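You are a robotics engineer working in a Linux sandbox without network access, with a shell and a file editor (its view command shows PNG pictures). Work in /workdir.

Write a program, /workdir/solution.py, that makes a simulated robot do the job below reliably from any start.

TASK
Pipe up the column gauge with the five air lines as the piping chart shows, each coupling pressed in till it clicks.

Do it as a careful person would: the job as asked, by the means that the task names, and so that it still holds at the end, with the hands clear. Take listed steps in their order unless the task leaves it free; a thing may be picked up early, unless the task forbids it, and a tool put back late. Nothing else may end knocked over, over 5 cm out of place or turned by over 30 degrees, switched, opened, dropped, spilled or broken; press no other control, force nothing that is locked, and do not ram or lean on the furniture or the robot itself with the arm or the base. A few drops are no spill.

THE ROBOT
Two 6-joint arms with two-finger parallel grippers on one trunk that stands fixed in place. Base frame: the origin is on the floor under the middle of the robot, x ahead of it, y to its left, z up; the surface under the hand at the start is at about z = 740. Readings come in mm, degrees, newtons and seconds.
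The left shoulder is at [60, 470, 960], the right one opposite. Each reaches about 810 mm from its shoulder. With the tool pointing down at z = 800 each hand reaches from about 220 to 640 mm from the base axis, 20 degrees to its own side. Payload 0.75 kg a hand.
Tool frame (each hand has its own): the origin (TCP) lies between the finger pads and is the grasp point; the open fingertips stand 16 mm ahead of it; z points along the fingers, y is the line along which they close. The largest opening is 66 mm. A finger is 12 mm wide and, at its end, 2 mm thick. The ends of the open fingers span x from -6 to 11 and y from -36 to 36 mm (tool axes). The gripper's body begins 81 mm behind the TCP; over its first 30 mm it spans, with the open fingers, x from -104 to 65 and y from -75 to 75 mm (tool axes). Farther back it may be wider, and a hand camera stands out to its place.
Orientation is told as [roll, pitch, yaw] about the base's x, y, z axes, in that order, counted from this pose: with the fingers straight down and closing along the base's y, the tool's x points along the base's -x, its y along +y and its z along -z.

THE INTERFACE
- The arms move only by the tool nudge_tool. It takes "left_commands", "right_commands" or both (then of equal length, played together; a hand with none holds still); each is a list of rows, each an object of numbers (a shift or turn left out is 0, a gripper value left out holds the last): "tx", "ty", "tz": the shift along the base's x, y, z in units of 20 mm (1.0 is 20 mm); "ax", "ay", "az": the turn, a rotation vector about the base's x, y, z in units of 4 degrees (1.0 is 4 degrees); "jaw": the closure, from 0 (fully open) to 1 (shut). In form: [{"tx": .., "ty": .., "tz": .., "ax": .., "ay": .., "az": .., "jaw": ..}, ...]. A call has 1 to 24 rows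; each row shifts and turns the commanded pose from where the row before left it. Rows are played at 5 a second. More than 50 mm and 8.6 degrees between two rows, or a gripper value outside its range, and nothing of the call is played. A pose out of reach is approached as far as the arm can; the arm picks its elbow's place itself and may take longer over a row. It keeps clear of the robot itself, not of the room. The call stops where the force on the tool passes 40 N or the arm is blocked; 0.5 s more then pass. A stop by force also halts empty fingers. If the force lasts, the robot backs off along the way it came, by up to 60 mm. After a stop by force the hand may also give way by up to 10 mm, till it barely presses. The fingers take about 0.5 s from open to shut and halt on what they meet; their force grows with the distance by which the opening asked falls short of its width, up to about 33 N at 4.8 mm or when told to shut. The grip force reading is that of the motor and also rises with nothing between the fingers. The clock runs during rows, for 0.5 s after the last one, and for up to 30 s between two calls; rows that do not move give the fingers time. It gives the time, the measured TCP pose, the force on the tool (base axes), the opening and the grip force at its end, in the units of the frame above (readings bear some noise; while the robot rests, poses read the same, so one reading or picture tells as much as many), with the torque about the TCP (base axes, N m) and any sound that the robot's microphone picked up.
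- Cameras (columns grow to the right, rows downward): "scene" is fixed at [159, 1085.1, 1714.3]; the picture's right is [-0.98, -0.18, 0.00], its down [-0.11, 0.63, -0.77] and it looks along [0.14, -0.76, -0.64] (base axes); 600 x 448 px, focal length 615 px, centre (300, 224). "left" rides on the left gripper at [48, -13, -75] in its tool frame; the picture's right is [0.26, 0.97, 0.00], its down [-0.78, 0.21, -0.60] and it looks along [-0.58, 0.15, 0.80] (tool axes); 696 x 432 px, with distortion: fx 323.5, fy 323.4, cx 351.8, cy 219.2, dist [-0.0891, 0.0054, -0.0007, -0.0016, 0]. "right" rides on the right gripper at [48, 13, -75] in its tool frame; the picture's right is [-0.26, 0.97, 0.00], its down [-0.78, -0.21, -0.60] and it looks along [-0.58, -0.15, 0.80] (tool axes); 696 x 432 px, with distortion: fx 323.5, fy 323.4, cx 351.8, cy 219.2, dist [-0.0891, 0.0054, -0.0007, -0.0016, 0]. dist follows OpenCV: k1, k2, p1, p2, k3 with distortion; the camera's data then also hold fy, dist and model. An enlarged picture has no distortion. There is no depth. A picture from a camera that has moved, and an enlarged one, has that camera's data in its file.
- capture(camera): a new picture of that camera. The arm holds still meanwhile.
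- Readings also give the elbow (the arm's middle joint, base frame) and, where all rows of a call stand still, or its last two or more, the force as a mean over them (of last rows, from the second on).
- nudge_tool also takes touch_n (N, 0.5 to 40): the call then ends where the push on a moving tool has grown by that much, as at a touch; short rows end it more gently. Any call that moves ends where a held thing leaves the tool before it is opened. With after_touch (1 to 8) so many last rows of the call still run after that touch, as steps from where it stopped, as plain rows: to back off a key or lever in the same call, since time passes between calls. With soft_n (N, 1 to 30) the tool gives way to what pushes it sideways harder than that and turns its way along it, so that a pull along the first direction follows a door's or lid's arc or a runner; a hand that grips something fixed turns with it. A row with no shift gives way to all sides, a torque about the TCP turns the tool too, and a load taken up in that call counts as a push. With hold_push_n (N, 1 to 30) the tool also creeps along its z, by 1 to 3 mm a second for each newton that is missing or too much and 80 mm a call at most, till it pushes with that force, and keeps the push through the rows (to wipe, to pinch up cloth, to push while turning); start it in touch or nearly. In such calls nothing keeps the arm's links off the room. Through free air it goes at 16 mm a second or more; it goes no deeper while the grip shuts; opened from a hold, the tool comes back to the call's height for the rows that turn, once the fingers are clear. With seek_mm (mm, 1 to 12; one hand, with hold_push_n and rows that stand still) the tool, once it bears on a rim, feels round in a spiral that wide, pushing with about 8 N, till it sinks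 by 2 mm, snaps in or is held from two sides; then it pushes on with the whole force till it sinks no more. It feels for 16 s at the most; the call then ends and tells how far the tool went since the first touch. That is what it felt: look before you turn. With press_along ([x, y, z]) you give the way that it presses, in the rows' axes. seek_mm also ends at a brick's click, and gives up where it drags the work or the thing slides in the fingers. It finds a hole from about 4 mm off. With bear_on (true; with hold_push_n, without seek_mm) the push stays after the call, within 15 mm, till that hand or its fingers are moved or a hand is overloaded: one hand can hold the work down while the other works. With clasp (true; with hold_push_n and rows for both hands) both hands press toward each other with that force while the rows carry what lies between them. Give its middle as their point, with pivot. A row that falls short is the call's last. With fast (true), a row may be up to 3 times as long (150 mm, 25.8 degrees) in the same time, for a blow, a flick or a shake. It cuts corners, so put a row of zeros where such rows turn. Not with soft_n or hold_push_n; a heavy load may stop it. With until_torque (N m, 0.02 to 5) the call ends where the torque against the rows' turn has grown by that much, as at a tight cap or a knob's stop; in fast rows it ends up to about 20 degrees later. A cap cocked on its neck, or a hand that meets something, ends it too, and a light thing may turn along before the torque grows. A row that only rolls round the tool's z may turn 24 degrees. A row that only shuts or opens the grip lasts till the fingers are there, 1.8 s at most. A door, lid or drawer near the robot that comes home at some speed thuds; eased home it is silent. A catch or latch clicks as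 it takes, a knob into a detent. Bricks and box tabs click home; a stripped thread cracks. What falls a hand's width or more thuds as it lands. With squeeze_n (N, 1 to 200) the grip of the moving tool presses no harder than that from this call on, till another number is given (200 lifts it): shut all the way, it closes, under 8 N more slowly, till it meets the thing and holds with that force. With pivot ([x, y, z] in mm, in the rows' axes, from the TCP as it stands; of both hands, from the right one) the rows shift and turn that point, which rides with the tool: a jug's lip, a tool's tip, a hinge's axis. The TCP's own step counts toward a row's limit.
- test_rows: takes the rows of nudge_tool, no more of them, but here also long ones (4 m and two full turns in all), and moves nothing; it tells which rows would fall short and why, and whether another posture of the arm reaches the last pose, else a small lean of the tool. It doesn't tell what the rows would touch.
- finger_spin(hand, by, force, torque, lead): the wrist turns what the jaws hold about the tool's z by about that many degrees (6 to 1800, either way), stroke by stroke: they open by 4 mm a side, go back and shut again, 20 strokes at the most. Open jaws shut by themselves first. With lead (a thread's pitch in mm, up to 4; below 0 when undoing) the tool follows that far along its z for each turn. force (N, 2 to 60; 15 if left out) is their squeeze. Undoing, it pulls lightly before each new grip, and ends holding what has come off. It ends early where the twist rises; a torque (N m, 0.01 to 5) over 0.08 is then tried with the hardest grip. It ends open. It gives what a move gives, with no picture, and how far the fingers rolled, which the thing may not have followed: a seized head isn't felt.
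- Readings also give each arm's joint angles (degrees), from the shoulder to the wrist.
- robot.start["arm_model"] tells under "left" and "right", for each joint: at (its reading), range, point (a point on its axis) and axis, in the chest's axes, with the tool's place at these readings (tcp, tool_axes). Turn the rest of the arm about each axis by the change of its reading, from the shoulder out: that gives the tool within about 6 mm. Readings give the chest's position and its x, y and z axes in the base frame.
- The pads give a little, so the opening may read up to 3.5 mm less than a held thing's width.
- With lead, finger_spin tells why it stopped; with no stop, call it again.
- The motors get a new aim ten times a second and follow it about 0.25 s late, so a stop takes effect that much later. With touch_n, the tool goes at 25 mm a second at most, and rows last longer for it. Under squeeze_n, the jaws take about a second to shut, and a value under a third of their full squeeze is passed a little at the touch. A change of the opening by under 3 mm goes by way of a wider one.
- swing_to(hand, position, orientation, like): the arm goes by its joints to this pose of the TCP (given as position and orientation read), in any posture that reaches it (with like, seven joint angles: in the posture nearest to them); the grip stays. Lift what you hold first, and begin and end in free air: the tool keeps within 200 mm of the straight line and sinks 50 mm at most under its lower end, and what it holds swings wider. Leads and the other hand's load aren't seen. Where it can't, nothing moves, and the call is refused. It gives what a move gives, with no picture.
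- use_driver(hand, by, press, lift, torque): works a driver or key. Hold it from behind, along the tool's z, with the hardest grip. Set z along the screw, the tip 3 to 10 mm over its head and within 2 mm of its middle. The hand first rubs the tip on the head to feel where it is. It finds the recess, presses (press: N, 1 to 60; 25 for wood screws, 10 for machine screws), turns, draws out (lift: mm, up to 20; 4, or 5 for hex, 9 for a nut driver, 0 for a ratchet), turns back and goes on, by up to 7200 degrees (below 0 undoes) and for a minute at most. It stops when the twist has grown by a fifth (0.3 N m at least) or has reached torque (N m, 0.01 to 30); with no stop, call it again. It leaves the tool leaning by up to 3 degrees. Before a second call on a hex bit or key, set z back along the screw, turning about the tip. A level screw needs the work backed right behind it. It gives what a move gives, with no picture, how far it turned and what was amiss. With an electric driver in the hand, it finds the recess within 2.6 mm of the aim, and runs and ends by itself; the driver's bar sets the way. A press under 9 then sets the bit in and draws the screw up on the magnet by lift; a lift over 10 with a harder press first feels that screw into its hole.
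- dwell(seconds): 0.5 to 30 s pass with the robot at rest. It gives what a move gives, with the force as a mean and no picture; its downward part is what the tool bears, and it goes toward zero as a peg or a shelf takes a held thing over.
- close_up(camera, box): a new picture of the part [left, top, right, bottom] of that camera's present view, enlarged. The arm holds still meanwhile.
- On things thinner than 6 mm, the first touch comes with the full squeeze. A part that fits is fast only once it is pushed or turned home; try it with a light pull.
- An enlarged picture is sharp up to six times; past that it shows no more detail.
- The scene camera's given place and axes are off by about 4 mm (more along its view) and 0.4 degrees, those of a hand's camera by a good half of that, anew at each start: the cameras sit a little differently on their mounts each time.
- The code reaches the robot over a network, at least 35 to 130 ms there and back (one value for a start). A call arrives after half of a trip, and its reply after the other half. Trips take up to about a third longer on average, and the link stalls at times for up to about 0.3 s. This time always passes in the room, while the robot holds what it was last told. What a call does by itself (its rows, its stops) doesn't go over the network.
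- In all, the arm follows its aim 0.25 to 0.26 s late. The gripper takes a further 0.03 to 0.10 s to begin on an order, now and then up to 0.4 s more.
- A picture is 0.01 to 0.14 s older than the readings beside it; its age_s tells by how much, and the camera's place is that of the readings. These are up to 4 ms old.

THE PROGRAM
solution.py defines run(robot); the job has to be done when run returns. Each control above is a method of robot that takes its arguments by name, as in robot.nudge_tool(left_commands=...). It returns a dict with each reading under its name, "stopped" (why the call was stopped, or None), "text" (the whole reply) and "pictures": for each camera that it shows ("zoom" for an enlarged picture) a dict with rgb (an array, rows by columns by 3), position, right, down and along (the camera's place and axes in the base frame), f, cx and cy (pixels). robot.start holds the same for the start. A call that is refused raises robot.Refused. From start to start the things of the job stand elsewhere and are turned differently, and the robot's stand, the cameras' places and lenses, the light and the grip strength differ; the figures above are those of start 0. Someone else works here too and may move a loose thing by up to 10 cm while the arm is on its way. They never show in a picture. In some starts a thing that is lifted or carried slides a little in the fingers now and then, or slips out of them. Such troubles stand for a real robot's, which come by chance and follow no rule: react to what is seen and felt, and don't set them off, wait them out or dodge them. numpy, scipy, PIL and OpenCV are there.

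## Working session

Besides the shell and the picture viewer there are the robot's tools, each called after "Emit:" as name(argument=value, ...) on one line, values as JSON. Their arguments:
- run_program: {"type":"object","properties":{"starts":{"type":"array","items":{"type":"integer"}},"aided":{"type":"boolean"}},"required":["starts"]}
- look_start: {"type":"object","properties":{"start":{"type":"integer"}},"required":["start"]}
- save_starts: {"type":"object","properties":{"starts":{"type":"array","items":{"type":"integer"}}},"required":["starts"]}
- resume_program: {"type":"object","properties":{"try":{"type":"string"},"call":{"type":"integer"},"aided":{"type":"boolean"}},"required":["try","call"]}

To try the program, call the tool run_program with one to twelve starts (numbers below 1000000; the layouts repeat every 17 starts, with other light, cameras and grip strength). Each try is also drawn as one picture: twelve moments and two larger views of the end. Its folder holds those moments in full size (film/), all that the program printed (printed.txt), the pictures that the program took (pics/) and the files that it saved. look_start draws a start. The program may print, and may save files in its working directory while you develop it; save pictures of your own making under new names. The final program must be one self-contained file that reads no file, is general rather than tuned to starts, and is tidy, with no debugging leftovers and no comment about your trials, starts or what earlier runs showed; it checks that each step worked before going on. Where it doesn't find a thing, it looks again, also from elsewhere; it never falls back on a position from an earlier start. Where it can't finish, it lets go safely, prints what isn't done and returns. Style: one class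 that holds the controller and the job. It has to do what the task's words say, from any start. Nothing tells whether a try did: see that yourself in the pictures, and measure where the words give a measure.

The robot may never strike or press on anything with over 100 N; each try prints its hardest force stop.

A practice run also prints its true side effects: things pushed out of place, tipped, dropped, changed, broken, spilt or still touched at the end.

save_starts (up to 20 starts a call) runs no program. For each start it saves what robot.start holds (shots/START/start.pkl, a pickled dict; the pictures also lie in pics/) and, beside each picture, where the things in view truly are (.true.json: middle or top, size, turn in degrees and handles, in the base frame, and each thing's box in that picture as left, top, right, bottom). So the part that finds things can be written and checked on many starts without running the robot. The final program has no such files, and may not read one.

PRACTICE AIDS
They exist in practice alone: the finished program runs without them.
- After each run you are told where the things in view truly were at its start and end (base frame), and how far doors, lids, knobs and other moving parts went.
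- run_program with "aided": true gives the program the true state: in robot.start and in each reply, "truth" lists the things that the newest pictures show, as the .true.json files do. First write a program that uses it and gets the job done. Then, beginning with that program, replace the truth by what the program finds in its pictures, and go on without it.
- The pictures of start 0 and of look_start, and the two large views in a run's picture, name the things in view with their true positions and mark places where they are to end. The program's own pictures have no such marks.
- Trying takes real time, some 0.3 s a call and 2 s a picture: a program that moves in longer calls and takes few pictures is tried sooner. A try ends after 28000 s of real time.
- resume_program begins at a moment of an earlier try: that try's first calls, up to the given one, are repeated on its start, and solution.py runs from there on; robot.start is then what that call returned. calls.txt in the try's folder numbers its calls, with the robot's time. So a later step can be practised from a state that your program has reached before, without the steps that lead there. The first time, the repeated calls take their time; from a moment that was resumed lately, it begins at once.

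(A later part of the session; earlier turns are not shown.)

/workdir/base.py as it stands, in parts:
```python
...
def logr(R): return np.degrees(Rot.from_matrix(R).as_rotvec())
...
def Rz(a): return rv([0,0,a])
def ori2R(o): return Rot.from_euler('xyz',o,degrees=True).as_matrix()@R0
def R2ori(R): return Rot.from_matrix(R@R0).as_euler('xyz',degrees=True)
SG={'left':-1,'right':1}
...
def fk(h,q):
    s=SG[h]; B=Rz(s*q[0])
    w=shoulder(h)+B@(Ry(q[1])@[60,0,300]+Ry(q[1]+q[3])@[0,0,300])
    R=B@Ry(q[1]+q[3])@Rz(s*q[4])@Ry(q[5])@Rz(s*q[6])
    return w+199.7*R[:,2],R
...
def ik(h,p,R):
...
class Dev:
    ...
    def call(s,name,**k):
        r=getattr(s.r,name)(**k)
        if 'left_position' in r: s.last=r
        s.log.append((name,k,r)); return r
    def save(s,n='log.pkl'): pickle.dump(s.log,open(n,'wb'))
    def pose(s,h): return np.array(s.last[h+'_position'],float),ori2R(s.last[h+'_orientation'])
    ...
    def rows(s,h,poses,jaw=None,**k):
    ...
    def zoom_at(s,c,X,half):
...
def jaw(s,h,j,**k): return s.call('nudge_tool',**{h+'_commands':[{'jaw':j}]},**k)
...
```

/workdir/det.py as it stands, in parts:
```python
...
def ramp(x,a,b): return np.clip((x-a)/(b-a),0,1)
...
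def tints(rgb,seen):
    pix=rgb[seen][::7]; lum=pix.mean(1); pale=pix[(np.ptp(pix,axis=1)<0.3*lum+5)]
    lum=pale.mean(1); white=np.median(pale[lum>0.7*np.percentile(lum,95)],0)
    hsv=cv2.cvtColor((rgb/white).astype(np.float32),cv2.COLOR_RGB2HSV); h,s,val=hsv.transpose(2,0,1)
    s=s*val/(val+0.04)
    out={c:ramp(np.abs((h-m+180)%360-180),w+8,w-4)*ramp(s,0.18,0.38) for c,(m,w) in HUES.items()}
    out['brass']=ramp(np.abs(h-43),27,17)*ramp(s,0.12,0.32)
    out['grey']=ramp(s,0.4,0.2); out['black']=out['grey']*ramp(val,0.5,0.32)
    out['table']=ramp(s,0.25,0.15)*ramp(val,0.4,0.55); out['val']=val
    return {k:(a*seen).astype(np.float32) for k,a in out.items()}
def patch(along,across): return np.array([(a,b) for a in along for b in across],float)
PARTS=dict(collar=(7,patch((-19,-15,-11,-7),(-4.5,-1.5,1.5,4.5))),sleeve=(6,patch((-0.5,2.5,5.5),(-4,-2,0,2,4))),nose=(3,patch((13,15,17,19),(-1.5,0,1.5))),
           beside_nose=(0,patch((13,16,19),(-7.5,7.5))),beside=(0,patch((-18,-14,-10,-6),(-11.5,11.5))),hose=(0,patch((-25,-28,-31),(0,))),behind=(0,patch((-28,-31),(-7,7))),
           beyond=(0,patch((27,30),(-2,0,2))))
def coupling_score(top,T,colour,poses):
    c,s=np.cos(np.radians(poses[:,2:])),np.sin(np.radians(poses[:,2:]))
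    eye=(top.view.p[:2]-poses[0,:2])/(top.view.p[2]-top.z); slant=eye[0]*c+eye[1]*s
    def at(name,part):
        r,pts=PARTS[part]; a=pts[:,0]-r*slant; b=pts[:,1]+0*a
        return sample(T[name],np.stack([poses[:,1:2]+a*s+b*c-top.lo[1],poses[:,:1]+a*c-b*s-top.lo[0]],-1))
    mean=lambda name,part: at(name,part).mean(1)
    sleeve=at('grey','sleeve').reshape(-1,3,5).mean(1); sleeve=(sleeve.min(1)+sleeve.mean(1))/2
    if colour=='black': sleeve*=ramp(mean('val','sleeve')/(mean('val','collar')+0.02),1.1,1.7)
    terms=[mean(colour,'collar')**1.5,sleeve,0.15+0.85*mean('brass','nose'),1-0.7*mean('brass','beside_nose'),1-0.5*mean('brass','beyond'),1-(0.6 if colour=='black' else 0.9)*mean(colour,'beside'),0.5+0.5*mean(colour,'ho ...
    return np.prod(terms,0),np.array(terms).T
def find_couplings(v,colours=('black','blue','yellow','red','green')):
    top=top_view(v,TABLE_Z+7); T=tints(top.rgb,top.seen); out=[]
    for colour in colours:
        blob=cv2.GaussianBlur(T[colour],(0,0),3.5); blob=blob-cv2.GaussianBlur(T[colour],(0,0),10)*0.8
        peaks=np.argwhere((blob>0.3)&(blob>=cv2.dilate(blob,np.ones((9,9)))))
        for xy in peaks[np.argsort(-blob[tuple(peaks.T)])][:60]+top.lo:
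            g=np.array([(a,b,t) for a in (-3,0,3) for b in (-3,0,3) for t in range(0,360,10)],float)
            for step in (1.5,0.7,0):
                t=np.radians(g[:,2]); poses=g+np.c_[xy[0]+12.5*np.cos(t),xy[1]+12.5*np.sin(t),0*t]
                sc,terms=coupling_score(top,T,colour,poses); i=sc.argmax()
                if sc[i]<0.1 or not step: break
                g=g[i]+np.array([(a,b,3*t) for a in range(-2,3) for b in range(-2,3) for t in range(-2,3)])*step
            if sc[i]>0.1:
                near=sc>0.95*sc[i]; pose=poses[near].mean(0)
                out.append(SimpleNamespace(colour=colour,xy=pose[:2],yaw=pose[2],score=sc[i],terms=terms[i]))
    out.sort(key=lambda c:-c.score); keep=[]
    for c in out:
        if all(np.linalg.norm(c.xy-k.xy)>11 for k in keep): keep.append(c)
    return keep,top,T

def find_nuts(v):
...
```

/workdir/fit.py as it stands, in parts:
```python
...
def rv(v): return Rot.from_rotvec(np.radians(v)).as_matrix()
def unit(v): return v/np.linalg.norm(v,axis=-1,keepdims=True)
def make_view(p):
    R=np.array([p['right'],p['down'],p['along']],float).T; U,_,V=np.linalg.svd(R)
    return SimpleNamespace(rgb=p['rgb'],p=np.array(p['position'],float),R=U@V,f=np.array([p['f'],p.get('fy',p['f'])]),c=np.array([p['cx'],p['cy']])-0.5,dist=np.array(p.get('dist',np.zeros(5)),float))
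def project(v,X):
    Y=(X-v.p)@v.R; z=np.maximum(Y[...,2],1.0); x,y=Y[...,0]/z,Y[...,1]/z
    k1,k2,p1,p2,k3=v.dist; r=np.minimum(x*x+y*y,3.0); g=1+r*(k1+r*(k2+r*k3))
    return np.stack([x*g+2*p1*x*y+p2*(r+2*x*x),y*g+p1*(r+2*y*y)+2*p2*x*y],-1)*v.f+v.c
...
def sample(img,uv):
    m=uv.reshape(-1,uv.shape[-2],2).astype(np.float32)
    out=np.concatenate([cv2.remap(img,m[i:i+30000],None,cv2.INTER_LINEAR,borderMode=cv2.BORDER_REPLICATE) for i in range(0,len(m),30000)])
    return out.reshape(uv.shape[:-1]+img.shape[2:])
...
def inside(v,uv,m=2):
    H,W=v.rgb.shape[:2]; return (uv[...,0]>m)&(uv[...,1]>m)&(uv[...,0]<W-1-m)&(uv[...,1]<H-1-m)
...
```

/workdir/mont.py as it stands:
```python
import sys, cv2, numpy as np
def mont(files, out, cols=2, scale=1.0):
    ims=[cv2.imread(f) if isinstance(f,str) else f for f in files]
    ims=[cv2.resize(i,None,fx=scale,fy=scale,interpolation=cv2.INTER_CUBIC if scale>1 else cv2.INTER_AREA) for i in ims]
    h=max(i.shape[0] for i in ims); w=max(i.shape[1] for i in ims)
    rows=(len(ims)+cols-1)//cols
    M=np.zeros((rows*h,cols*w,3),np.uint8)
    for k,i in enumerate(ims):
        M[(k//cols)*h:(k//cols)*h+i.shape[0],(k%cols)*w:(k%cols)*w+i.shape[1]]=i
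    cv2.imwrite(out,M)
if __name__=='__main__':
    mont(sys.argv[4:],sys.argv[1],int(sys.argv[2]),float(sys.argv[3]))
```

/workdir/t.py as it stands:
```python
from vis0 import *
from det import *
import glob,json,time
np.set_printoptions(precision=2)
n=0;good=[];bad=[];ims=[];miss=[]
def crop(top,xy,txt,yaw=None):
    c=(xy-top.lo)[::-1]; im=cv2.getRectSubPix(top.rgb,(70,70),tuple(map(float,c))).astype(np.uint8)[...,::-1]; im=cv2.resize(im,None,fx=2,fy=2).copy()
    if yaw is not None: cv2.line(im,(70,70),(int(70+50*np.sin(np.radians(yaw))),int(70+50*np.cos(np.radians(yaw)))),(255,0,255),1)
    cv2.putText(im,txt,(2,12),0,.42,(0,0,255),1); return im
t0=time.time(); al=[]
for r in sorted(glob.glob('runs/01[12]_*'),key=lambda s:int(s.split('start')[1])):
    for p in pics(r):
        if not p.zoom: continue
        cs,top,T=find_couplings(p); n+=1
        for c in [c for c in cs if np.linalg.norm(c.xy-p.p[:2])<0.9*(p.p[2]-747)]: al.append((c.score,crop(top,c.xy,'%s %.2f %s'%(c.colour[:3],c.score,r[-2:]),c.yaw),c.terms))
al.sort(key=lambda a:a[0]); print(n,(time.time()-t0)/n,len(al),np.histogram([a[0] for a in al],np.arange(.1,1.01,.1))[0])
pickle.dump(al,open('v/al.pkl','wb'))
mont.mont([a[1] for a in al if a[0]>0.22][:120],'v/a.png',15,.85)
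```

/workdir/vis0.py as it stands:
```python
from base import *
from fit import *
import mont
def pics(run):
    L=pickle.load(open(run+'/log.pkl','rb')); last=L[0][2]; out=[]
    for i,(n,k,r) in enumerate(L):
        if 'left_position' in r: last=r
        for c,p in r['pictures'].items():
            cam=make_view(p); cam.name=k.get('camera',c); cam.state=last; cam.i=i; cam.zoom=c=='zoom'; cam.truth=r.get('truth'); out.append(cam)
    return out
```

View /workdir/v/a.png

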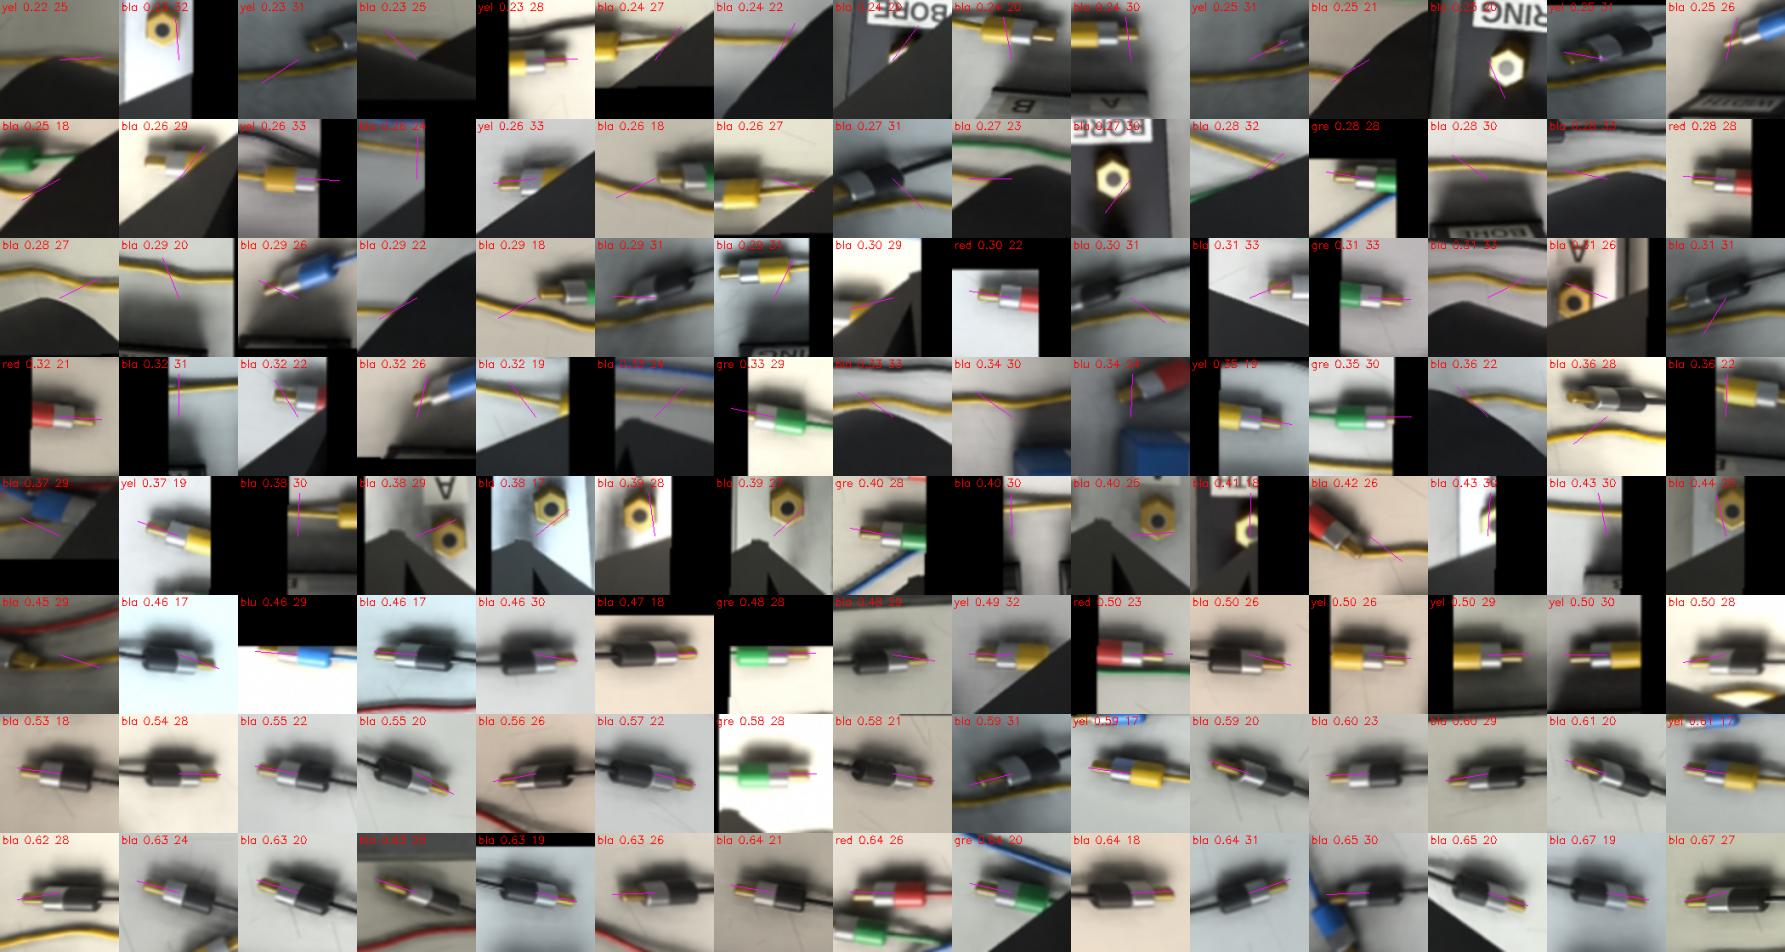

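View /workdir/v/b.png

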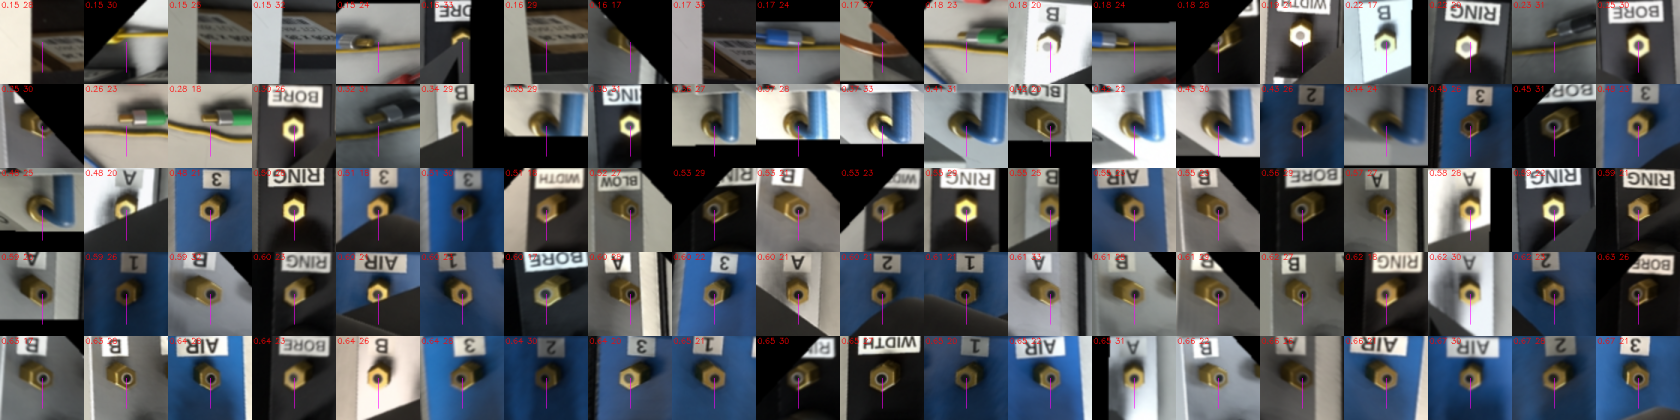

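```bash
cd /workdir && python3 - <<'EOF'
s=open('det.py').read()
a=s.index('PARTS='); b=s.index('def find_couplings')
s=s[:a]+'''PARTS=dict(collar=(7,patch((-19,-15,-11,-7),(-4.5,-1.5,1.5,4.5))),sleeve=(6,patch((-0.5,2.5,5.5),(-4,-2,0,2,4))),nose=(3,patch((13,15,17,19),(-1.5,0,1.5))),
           round_nose=(0,np.r_[patch((11,14,17,20,23),(-8,8)),patch((28,),(-6,-3,0,3,6))]),beside=(0,patch((-18,-14,-10,-6),(-11.5,11.5))),hose=(0,patch((-26,-29,-32),(0,))),behind=(0,patch((-29,-33),(-7,7))))
def coupling_score(top,T,colour,poses):
    c,s=np.cos(np.radians(poses[:,2:])),np.sin(np.radians(poses[:,2:]))
    eye=(top.view.p[:2]-poses[0,:2])/(top.view.p[2]-top.z); slant=eye[0]*c+eye[1]*s
    def at(name,part):
        r,pts=PARTS[part]; a=pts[:,0]-r*slant; b=pts[:,1]+0*a
        return sample(T[name],np.stack([poses[:,1:2]+a*s+b*c-top.lo[1],poses[:,:1]+a*c-b*s-top.lo[0]],-1))
    mean=lambda name,part: at(name,part).mean(1)
    sleeve=at('grey','sleeve').reshape(-1,3,5).mean(1); stray=at('brass','round_nose')
    terms=[mean(colour,'collar')**1.5,(sleeve.min(1)+sleeve.mean(1))/2,0.15+0.85*mean('brass','nose'),1-0.3*stray.max(1)-0.6*stray.mean(1)]
    if colour=='black':
        dark=mean('val','collar')+0.02; side=lambda part: at('val',part).reshape(len(poses),-1,2).mean(1)
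        terms+=[ramp(mean('val','sleeve')/dark,1.1,1.7),ramp(side('beside').max(1)/dark,1.1,2.2),0.25+0.75*ramp(side('behind').mean(1)/(mean('val','hose')+0.02),1.05,1.7),0.5+0.5*ramp(side('behind').min(1)/dark,1.0,1.5)]
    else: terms+=[1-0.9*mean(colour,'beside'),0.5+0.5*mean(colour,'hose'),1-0.7*mean(colour,'behind')]
    return np.prod(terms,0),np.array(terms).T
'''+s[b:]
s=s.replace("ramp(val,0.5,0.32)","ramp(val,0.58,0.4)")
open('det.py','w').write(s)
s=open('t.py').read()
s=s.replace("[:120]","[:75]")
open('t.py','w').write(s)
EOF
python3 t.py
cat > t2.py <<'EOF'
from vis0 import *
from det import *
from scipy.optimize import least_squares
import glob,json
ROW=np.array([417,303,248,120,60,0,-60,-175,-265,-355.])
def truth_c(st):
    L=pickle.load(open(st+'/log.pkl','rb')); out={}
    for n,k,r in L:
        for t in r.get('truth') or []:
            if t['name'].endswith('coupling'): out[tuple(t['centre'])]=t
    return list(out.values())
res=[];E=[];rows=[]
for r in sorted(glob.glob('runs/01[12]_*'),key=lambda s:int(s.split('start')[1])):
    TC=truth_c(r); obs={h:[] for h in SG}; cob={h:[] for h in SG}; tcp={}
    for p in pics(r):
        if not p.zoom or p.i<8: continue
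        tcp[p.name]=np.array(p.state[p.name+'_position']); 
        for c in find_nuts(p)[0]:
            if c.score>.3: obs[p.name].append((p.p,unit(c.p-p.p),c.p,c.blue))
        for c in find_couplings(p)[0]:
            t=min([t for t in TC if t['name'].startswith(c.colour)],key=lambda t:np.linalg.norm(t['centre'][:2]-c.xy))
            if c.score>.7 and np.linalg.norm(t['centre'][:2]-c.xy)<90: cob[p.name].append((p.p,unit(np.r_[c.xy,747]-p.p),np.array(t['centre'])))
    ident={}
    for h in SG:
        P=np.array([o[2][:2] for o in obs[h]]); Z=P[:,1]+1j*P[:,0]; best=(0,)
        for i in range(len(Z)):
            for j in range(len(Z)):
                for a in range(10):
                    for b in range(a+1,10):
                        m=(Z[i]-Z[j])/(ROW[a]-ROW[b])
                        if abs(m-1)>.25: continue
                        D=np.abs(Z[:,None]-(Z[i]+m*(ROW-ROW[a]))); sc=np.exp(-(D.min(0)/9)**2).sum()
                        if sc>best[0]: best=(sc,D.argmin(1),D.min(1))
        ident[h]=[(o,k) for o,k,d in zip(obs[h],best[1],best[2]) if d<25]
    def hit(x,h,o,z):
        Rm=rv(x[:3]); c=tcp[h]+x[3:6]+Rm@(o[0]-tcp[h]); d=Rm@o[1]; return (c+d*(z-c[2])/d[2])[:2]
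    def f(x,show=False,use=1):
        out=[x[3:6]/3.5,x[6:9]/8,x[9:12]/3.5,x[12:15]/8]; Rr=Rz(x[2])[:2,:2]
        for i,h in enumerate(SG):
            for o,k in ident[h]:
                e=(hit(x[3+6*i:],h,o,782)-x[:2])@Rr-[0,ROW[k]]; out.append(e/1.5)
                if show: res.append((k,*e))
            if use:
                for o in cob[h]: out.append((hit(x[3+6*i:],h,o,747)-o[2][:2])/2)
        return np.concatenate(out)
    s=least_squares(f,np.r_[550,0,0,np.zeros(12)],loss='soft_l1'); f(s.x,True)
    s2=least_squares(f,np.r_[550,0,0,np.zeros(12)],loss='soft_l1',kwargs=dict(use=0))
    print(r[-2:],[len(ident[h]) for h in SG],[len(cob[h]) for h in SG],s.x,'%.1f'%s.cost,'blind',s2.x[:3]-s.x[:3]); rows.append(s.x[:3])
res=np.array(res)
for k in range(10): print(k,(res[:,0]==k).sum(),np.median(res[res[:,0]==k,1:],0),np.std(res[res[:,0]==k,1:],0))
np.save('v/rows.npy',np.array(rows))
EOF
python3 t2.py
```

```text
136 0.20772173825432272 649 [355  48  16   7   8  10  13  30 162]
17 [7, 8] [2, 0] [541.2 -17.7   0.5   3.3  -1.9  -3.3   1.7   0.6  -0.   -1.1  -1.4   3.3  -0.    3.9   2.8] 2.0 blind [-3.  -1.   0.6]
18 [7, 6] [5, 2] [539.6  81.4   0.2  -3.3   3.4  -1.9   0.2   0.7   0.6  -2.7   0.2  -0.6  -0.6  -5.6   1.5] 2.0 blind [3.7 3.3 0.4]
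19 [7, 7] [2, 1] [489.4 -18.    0.2   1.7   1.2   0.2   4.    2.   -2.9  -3.9  -0.9   5.8  -2.2  -1.8  -0.9] 2.7 blind [-2.5 -1.8 -0.9]
20 [5, 4] [5, 8] [ 588.7 -120.     0.1   -0.7   -1.4    3.9    4.2   -1.3   -0.9   -0.2    1.5    4.5   -0.3   -4.     2.1] 3.7 blind [-1.5  2.1 -0.5]
21 [8, 6] [4, 4] [589.7  32.    0.3  -0.7  -2.5   2.    2.2  -3.    4.5  -1.6  -3.1   3.2   0.8   4.6  -1.1] 2.8 blind [-3.9 -6.2 -1.5]
22 [5, 8] [3, 2] [539.8 -21.6   0.   -3.6   2.6   3.4  -0.7  -4.9   0.5   2.8   1.2  -2.8  -1.8  -2.    3.5] 2.6 blind [10.3  2.4 -0.6]
23 [7, 4] [4, 5] [588.8  30.7  -0.1  -2.8   1.    0.3  -4.4   3.2   2.3   1.5   1.5  -1.8  -2.2  -0.5   5.3] 2.5 blind [11.   0.8  0.9]
24 [8, 7] [2, 2] [489.8 -19.   -0.1  -1.7   1.5  -1.4  -2.7   2.4  -2.7  -2.9  -1.    1.7   1.1  -4.1   0. ] 1.7 blind [-0.5 -0.2 -0.7]
25 [8, 8] [2, 2] [539.9 -19.1   0.2  -2.2   1.6   1.8  -0.3  -2.6   0.8   1.2   0.8  -0.6  -2.1  -0.2   0.7] 2.4 blind [ 4.2  0.8 -0.2]
26 [8, 9] [2, 2] [ 538.8 -119.     0.1   -4.2    1.6    0.5   -1.3   -3.1   -2.6   -0.7    1.2    1.5   -1.7   -1.2    3.2] 3.2 blind [ 4.6  2.  -0.1]
27 [7, 8] [2, 3] [ 539.4 -118.8    0.1    3.9   -0.4    0.7    0.8    3.4   -1.4    4.8    1.1    0.6   -7.9    8.     1.6] 3.3 blind [ 3.3 -7.6 -0.6]
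28 [6, 8] [2, 3] [540.1 -69.    0.1   2.4  -2.5  -1.8   4.2   0.6   3.2   2.    1.7  -0.3  -3.4   2.6   1.7] 3.8 blind [1.6 1.4 1.7]
29 [9, 8] [2, 2] [539.3 -19.5   0.1   0.1   1.8  -3.   -3.1   4.    1.2  -1.7  -1.7   1.5   0.1   1.4   0.3] 2.7 blind [ 2.7 -4.3 -0.6]
30 [8, 6] [3, 3] [539.3 -19.3   0.2  -1.7  -0.9  -0.2  -0.9  -6.    6.1  -0.3   0.7  -2.2  -2.5  -3.3   0.7] 2.6 blind [4.6 6.1 0.5]
31 [8, 7] [0, 2] [535.3 -17.5   0.9   4.   -1.1  -0.3  -0.9   4.5   4.8  -3.3  -4.6  -2.    2.    0.6   1.3] 2.4 blind [-3.3 -3.2 -0.2]
32 [8, 8] [3, 4] [538.7 -18.6   0.2  -0.   -1.8   0.7  -3.4  -0.1   0.9  -2.5  -1.6   3.7  -1.2   1.7   1.9] 3.0 blind [-0.6 -3.5 -0.9]
33 [7, 7] [2, 3] [540.  -69.2   0.   -1.7   1.9   1.   -1.2  -1.6  -0.7   2.5   0.6   0.4  -1.6   3.7  -2.6] 1.8 blind [ 1.5 -2.5 -0.5]
0 15 [0.1 0.3] [0.1 0.3]
1 19 [0.  0.2] [0.1 0.2]
2 22 [-0.1  0.6] [0.2 0.2]
3 31 [-0.1 -0.4] [0.1 0.3]
4 33 [-0.  -0.1] [0.1 0.2]
5 33 [-0.  -0.1] [0.1 0.2]
6 32 [-0.2  0.1] [0.1 0.3]
7 25 [0. 0.] [0.5 0.2]
8 18 [ 0.1 -0.1] [0.2 0.2]
9 14 [ 0.1 -0.2] [0.2 0.2]
```

View /workdir/v/a.png

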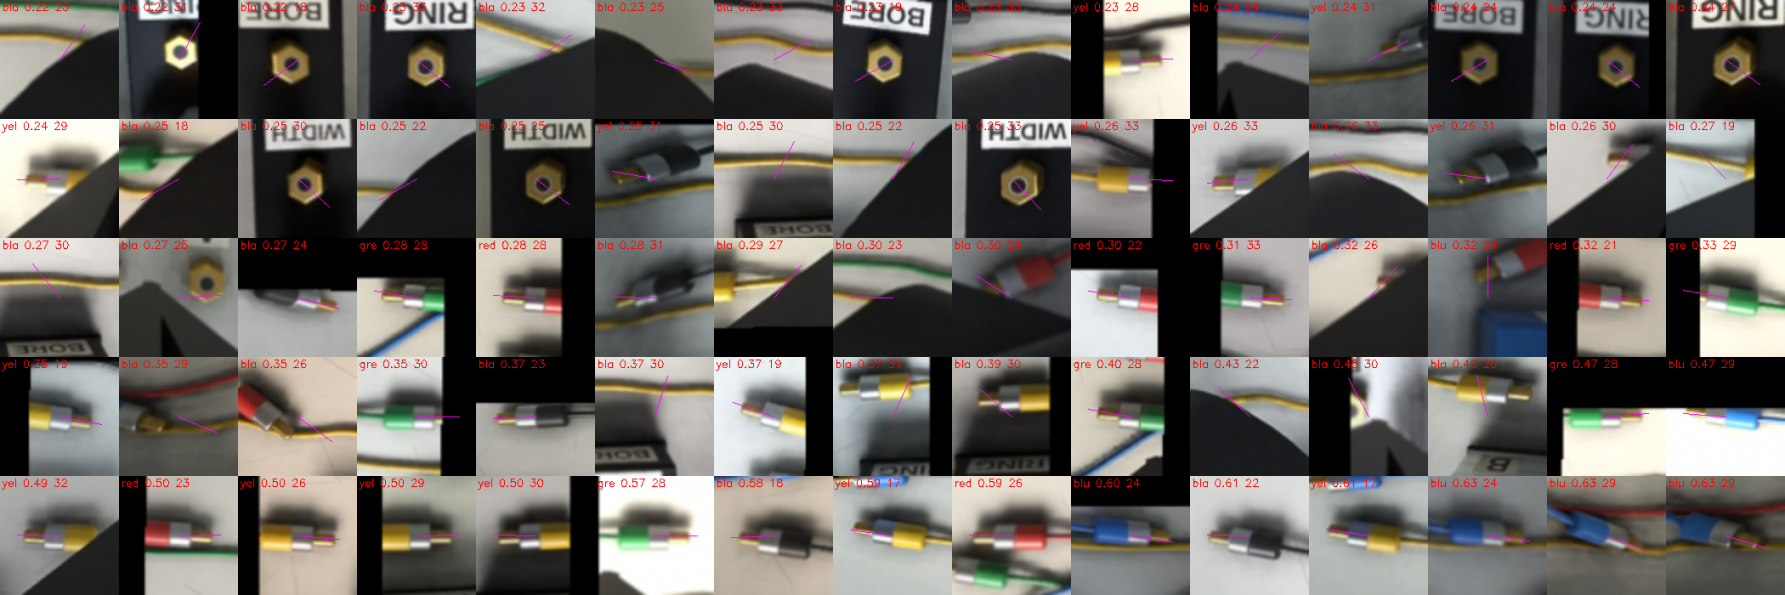

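```bash
cd /workdir && cat > e1.py <<'EOF'
def run(robot):
    d=Dev(robot); h='left'
    try:
        sc=make_view(robot.start['pictures']['scene']); P=np.array([380,330,1000.]); w=unit(P-sc.p); az=np.degrees(np.arctan2(w[1],w[0])); el=np.degrees(np.arcsin(-w[2]))
        print(az,el,sc.p)
        z=unit(np.cross(np.cross(w,[0,0,-1.]),w)); s=np.cross(z,w)
        for x,j in ((w,.6),(w,0),(s,.6)):
            for sg in (1,-1):
                R=np.array([sg*x,np.cross(z,sg*x),z]).T; q=ik(h,P,R)
                if q: break
            d.call('swing_to',hand=h,position=list(P),orientation=list(R2ori(R))); d.jaw(h,j); d.cmd[h]=d.pose(h)
            d.zoom_at('scene',P-z*80,170)
    finally: d.save()
EOF
cat base.py fit.py dev2.py e1.py > solution.py
```

```text
(no output)
```

Emit:
run_program(starts=[0], aided=true)

```text
start 0: the program ran to its end; ended at 8 s after 9 calls; force stops 0; side effects: none; picture: runs/013_start0/film.png
truly, at the start (base frame, mm): black air line middle [349.0, 240.0, 743.0]; black coupling middle [378.0, 409.0, 747.0], turned -12.0 degrees; black coupling middle [321.0, 71.0, 747.0], turned -12.0 degrees; blue air line middle [350.0, -181.0, 743.0]; blue coupling middle [328.0, -2.0, 747.0], turned 10.0 degrees; blue coupling middle [378.0, -359.0, 747.0], turned 2.0 degrees; yellow air line middle [421.0, -67.0, 742.0]; yellow coupling middle [441.0, 213.0, 747.0], turned -6.0 degrees; yellow coupling middle [411.0, -346.0, 747.0], turned -10.0 degrees; red air line middle [349.0, 23.0, 743.0]; red coupling middle [362.0, 234.0, 747.0], turned -7.0 degrees; red coupling middle [320.0, -185.0, 747.0], turned -99.0 degrees; green air line middle [439.0, 55.0, 744.0]; green coupling middle [482.0, 293.0, 747.0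], turned -9.0 degrees; green coupling middle [280.0, -1.0, 747.0], turned 141.0 degrees
truly, at the end (base frame, mm): black air line middle [349.0, 240.0, 743.0]; black coupling middle [378.0, 409.0, 747.0], turned -12.0 degrees; black coupling middle [321.0, 71.0, 747.0], turned -12.0 degrees; blue air line middle [350.0, -181.0, 743.0]; blue coupling middle [328.0, -2.0, 747.0], turned 10.0 degrees; blue coupling middle [378.0, -359.0, 747.0], turned 2.0 degrees; yellow air line middle [421.0, -67.0, 742.0]; yellow coupling middle [441.0, 213.0, 747.0], turned -6.0 degrees; yellow coupling middle [411.0, -346.0, 747.0], turned -10.0 degrees; red air line middle [349.0, 23.0, 743.0]; red coupling middle [362.0, 234.0, 747.0], turned -7.0 degrees; red coupling middle [320.0, -185.0, 747.0], turned -99.0 degrees; green air line middle [439.0, 55.0, 744.0]; green coupling middle [482.0, 293.0, 747.0], turned -9.0 degrees; green coupling middle [280.0, -1.0, 747.0], turned 141.0 degrees
-73.68648850741619 42.235739497592185 [ 159.  1085.1 1714.3]
```

```bash
cd /workdir && cat > t.py <<'EOF'
from vis0 import *
ims=[]
for k,p in enumerate([p for p in pics('runs/013_start0') if p.zoom]):
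    P=np.array(p.state['left_position']); R=ori2R(p.state['left_orientation']); ax=R[:,1] if k<2 else R[:,0]
    a,z=np.meshgrid(np.arange(-130,130,.5),np.arange(-220,40,.5))
    im=sample(p.rgb,project(p,P+a[...,None]*ax+z[...,None]*R[:,2]))
    im=np.clip(255*(im/255.)**0.5,0,255).astype(np.uint8)[...,::-1].copy()
    for t in range(-120,130,20): 
        for u in range(-220,40,20): cv2.circle(im,((t+130)*2,(u+220)*2),3 if t==0 and u==0 else 1,(0,255,255) if t and u else (0,0,255),-1)
    ims.append(im)
mont.mont(ims,'v/a.png',3,1)
EOF
python3 t.py
cat >> t2.py <<'EOF'
EOF
python3 - <<'EOF'
s=open('/workdir/t2.py').read()
s=s.replace("sorted(glob.glob('runs/01[12]_*'),key=lambda s:int(s.split('start')[1]))","['runs/012_start26']").split("res=np.array(res)")[0]+'''
ims=[]
for z in (741,775):
    X,Y=np.meshgrid(np.arange(140,-110,-.75),np.arange(480,-420,-.75),indexing='ij'); G=np.dstack([X+s.x[0],Y+s.x[1],0*X+z]); im=np.zeros(G.shape,np.uint8)
    for p in pics(r):
        if not p.zoom or p.i<8: continue
        x=s.x[3+6*list(SG).index(p.name):]; Rm=rv(x[:3]); p.p=tcp[p.name]+x[3:6]+Rm@(p.p-tcp[p.name]); p.R=Rm@p.R
        uv=project(p,G); m=inside(p,uv,0)&((Y>60)==(p.name=='left')); im[m]=sample(p.rgb,uv)[m]
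    im=im[...,::-1].copy()
    for a in range(-100,141,20):
        for b in range(-400,481,20): cv2.circle(im,(int((480-b)/.75),int((140-a)/.75)),1,(0,0,255) if a and b%100 else (0,255,0),-1)
    ims.append(im)
mont.mont(ims,'v/b.png',1,1.3)
'''
open('/workdir/t3.py','w').write(s)
EOF
python3 t3.py
```

```text
26 [8, 9] [2, 2] [ 538.8 -119.     0.1   -4.2    1.6    0.5   -1.3   -3.1   -2.6   -0.7    1.2    1.5   -1.7   -1.2    3.2] 3.2 blind [ 4.6  2.  -0.1]
```

View /workdir/v/a.png

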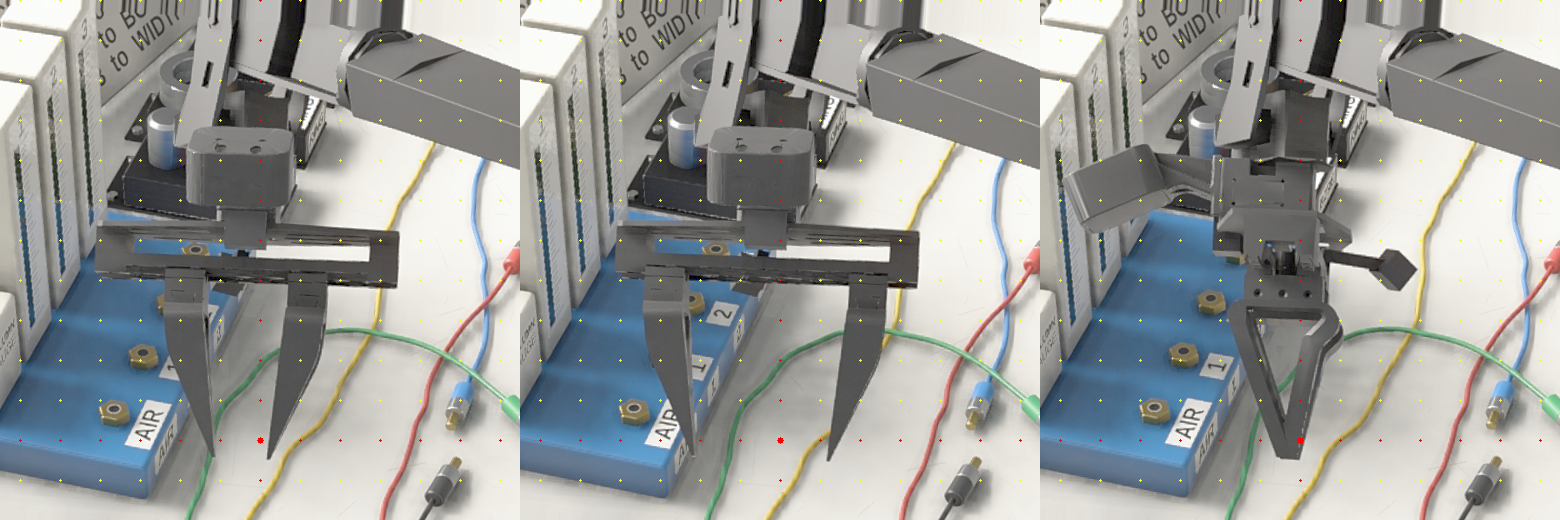

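View /workdir/v/b.png

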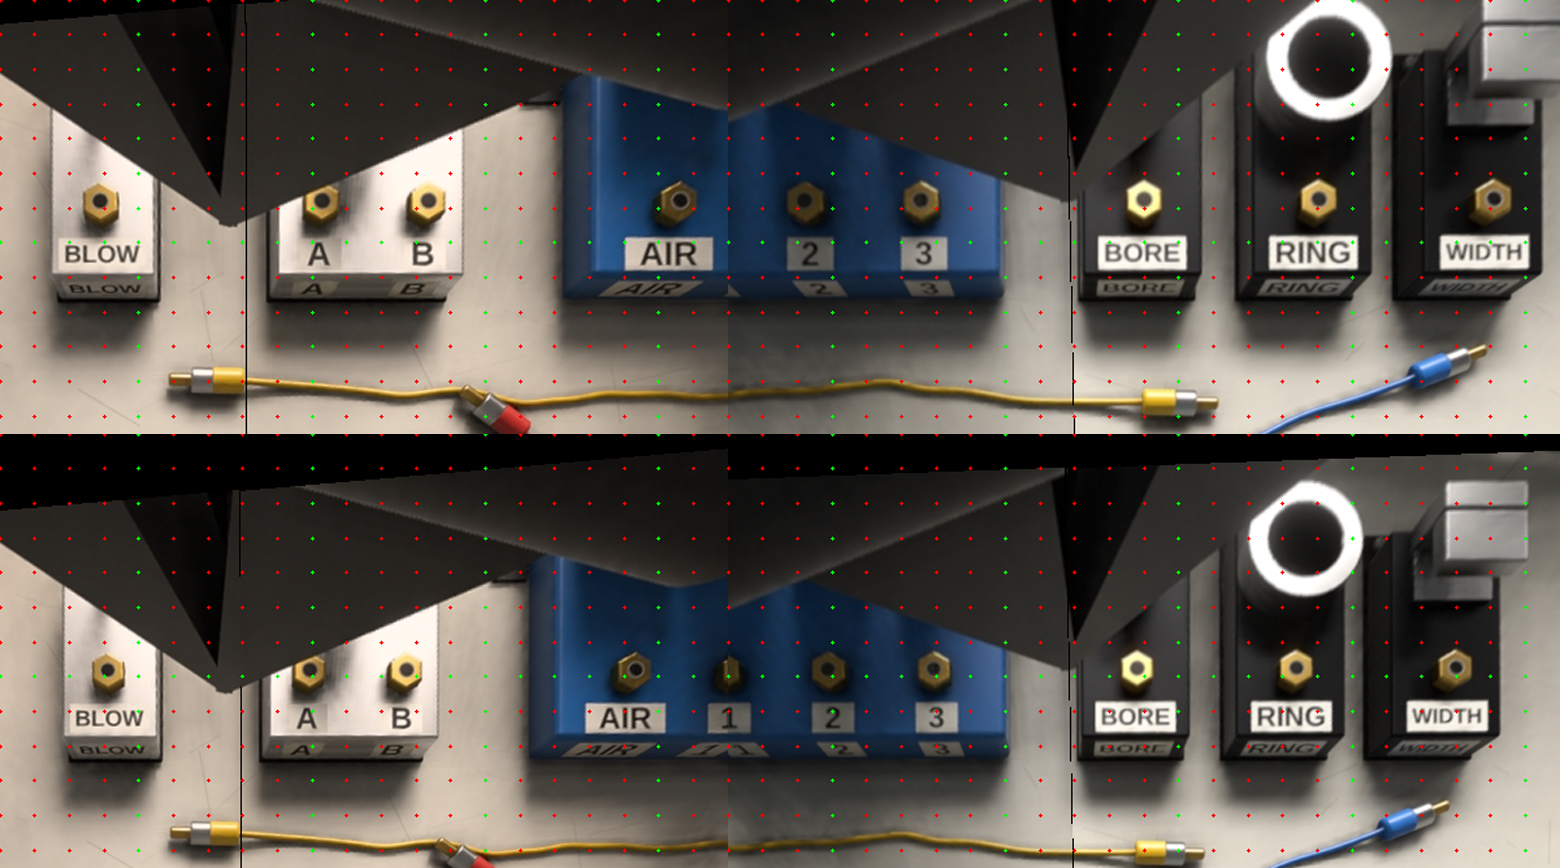

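```bash
cd /workdir && cat > t.py <<'EOF'
from vis0 import *
np.set_printoptions(precision=2)
for i in range(0,17,2):
    s=pickle.load(open('shots/%d/start.pkl'%i,'rb'))
    for h in ('left',):
        v=make_view(s['pictures'][h]); p=np.array(s[h+'_position']); R=ori2R(s[h+'_orientation'])
        print(i,(v.p-p)@R,v.R[:,2]@R,v.R[:,0]@R,v.f,v.c,v.rgb.shape,p,s['right_position'],s['chest position'],s[h+'_orientation'])
EOF
python3 t.py; python3 - <<'EOF'
import cv2,numpy as np,sys
sys.path.insert(0,'/workdir')
from vis0 import *
import glob
rows=np.load('/workdir/v/rows.npy')
import json
for i in range(17):
    T=json.load(open('/workdir/shots/%d/pics/000_scene.true.json'%i))
    if i==0: print(type(T), [ (t['name']) for t in (T if isinstance(T,list) else T['things'])])
    break
EOF
```

```text
0 [ 48.54 -12.46 -75.64] [-0.58  0.15  0.8 ] [ 0.26  0.97 -0.  ] [323.5 323.4] [351.3 218.7] (432, 696, 3) [ 310.   170.3 1095.8] [326.9, -132.0, 1056.1] [-0.1, -0.0, 960.1] [0.7, 0.5, -0.1]
2 [ 47.73 -13.79 -75.33] [-0.58  0.15  0.8 ] [0.26 0.97 0.  ] [323.5 323.4] [351.3 218.7] (432, 696, 3) [ 314.   163.1 1097.7] [270.5, -98.7, 1056.1] [0.1, 0.0, 960.3] [0.6, 0.5, -0.1]
4 [ 47.27 -13.06 -75.57] [-0.58  0.15  0.8 ] [0.26 0.97 0.  ] [323.5 323.4] [351.3 218.7] (432, 696, 3) [ 298.   191.2 1128.4] [278.9, -74.9, 1055.8] [-0.0, -0.1, 959.9] [0.7, 0.6, -0.1]
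6 [ 47.34 -13.27 -75.65] [-0.58  0.15  0.8 ] [0.26 0.97 0.  ] [323.5 323.4] [351.3 218.7] (432, 696, 3) [ 358.   215.9 1056.8] [272.0, -96.8, 1090.2] [0.1, -0.0, 959.9] [0.6, 0.6, -0.2]
8 [ 47.24 -11.86 -75.64] [-0.58  0.15  0.8 ] [ 0.26  0.97 -0.  ] [323.5 323.4] [351.3 218.7] (432, 696, 3) [ 262.5  121.5 1111.8] [274.4, -89.3, 1088.7] [-0.0, -0.1, 960.1] [0.7, 0.5, -0.1]
10 [ 48.59 -12.37 -75.38] [-0.58  0.15  0.8 ] [0.26 0.97 0.  ] [323.5 323.4] [351.3 218.7] (432, 696, 3) [ 282.1   61.1 1091.2] [310.0, -169.7, 1122.1] [-0.0, -0.1, 960.1] [0.9, 0.5, -0.3]
12 [ 47.18 -11.81 -75.54] [-0.58  0.15  0.8 ] [ 0.26  0.97 -0.  ] [323.5 323.4] [351.3 218.7] (432, 696, 3) [ 269.1  105.5 1094.2] [319.5, -149.5, 1056.3] [-0.2, -0.0, 960.0] [0.8, 0.4, -0.2]
14 [ 48.24 -13.25 -75.37] [-0.58  0.15  0.8 ] [ 0.26  0.97 -0.  ] [323.5 323.4] [351.3 218.7] (432, 696, 3) [ 323.9  141.5 1056.5] [272.7, -92.9, 1089.4] [-0.0, 0.0, 959.9] [0.7, 0.6, -0.2]
16 [ 47.87 -12.09 -75.73] [-0.58  0.15  0.8 ] [ 0.25  0.97 -0.  ] [323.5 323.4] [351.3 218.7] (432, 696, 3) [ 321.7  145.2 1056.2] [360.3, -210.3, 1056.3] [0.0, 0.1, 960.2] [0.6, 0.6, -0.1]
<class 'dict'> ['black air line', 'black coupling', 'black coupling', 'blue air line', 'blue coupling', 'blue coupling', 'yellow air line', 'yellow coupling', 'yellow coupling', 'red air line', 'red coupling', 'red coupling', 'green air line', 'green coupling', 'green coupling']
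```

```bash
cd /workdir && cat > t.py <<'EOF'
from vis0 import *
np.set_printoptions(precision=2)
for run in ('runs/007_start4','runs/011_start17'):
  for v in pics(run):
    if v.name!='left': continue
    s=v.state; p=np.array(s['left_position']); R=ori2R(s['left_orientation']); p2,R2=fk('left',np.array(s['left_joint angles']))
    print(v.i,v.zoom,(v.p-p)@R,(v.p-p2)@R2,logr(R.T@v.R),logr(R2.T@v.R),p-p2)
EOF
python3 t.py
```

```text
0 False [ 47.27 -13.06 -75.57] [ 47.21 -12.33 -75.57] [-31.22 -24.06  72.43] [-31.24 -24.    72.34] [ 0.02  0.83 -0.  ]
6 False [ 47.75 -12.12 -75.58] [ 47.74 -12.67 -75.5 ] [-31.22 -23.95  72.44] [-31.26 -23.99  72.38] [-0.52  0.04 -0.07]
7 True [ 47.7  -12.12 -75.5 ] [ 47.69 -12.67 -75.42] [-31.21 -23.95  72.45] [-31.26 -23.99  72.38] [-0.52  0.04 -0.07]
12 True [ 47.84 -12.19 -75.32] [ 48.   -12.6  -75.24] [-31.12 -23.97  72.33] [-31.21 -23.99  72.34] [-0.32  0.13  0.04]
15 True [ 47.19 -11.88 -74.28] [ 47.02 -12.15 -74.59] [-31.21 -24.04  72.38] [-31.35 -24.07  72.36] [-0.22 -0.01  0.49]
16 True [ 47.46 -11.68 -73.97] [ 47.29 -11.94 -74.28] [-31.29 -24.01  72.35] [-31.43 -24.05  72.33] [-0.22 -0.01  0.49]
34 True [ 46.95 -12.44 -75.2 ] [ 47.12 -13.17 -74.95] [-31.08 -24.06  72.48] [-31.1  -24.11  72.46] [-0.33 -0.71 -0.16]
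43 True [ 47.05 -12.47 -74.52] [ 46.74 -12.66 -75.12] [-31.26 -24.03  72.44] [-31.25 -24.01  72.39] [-0.4   0.07  0.53]
52 True [ 47.02 -12.82 -74.83] [ 46.6  -13.19 -75.04] [-31.13 -24.02  72.53] [-31.12 -24.14  72.46] [-0.23 -0.41  0.58]
67 True [ 47.19 -12.45 -74.45] [ 47.18 -12.55 -74.85] [-31.21 -24.    72.48] [-31.19 -24.06  72.49] [-0.39  0.05  0.23]
0 False [ 47.04 -13.29 -75.74] [ 47.49 -12.75 -75.93] [-31.19 -23.98  72.48] [-31.18 -24.11  72.44] [-0.34  0.43  0.25]
2 False [ 47.05 -13.01 -75.71] [ 47.32 -13.16 -75.69] [-31.16 -24.02  72.45] [-31.18 -24.12  72.43] [-0.22 -0.17  0.04]
3 True [ 47.05 -13.01 -75.71] [ 47.32 -13.16 -75.69] [-31.16 -24.02  72.45] [-31.18 -24.12  72.43] [-0.22 -0.17  0.04]
4 True [ 47.05 -13.01 -75.71] [ 47.32 -13.16 -75.69] [-31.16 -24.02  72.45] [-31.18 -24.12  72.43] [-0.22 -0.17  0.04]
9 False [ 46.76 -13.34 -75.66] [ 46.88 -12.91 -75.66] [-31.14 -24.03  72.51] [-31.19 -24.04  72.4 ] [0.05 0.52 0.04]
10 True [ 46.74 -13.33 -75.76] [ 46.86 -12.9  -75.76] [-31.15 -24.04  72.51] [-31.19 -24.04  72.4 ] [0.05 0.52 0.04]
11 True [ 46.74 -13.33 -75.76] [ 46.86 -12.9  -75.76] [-31.15 -24.04  72.51] [-31.19 -24.04  72.4 ] [0.05 0.52 0.04]
```

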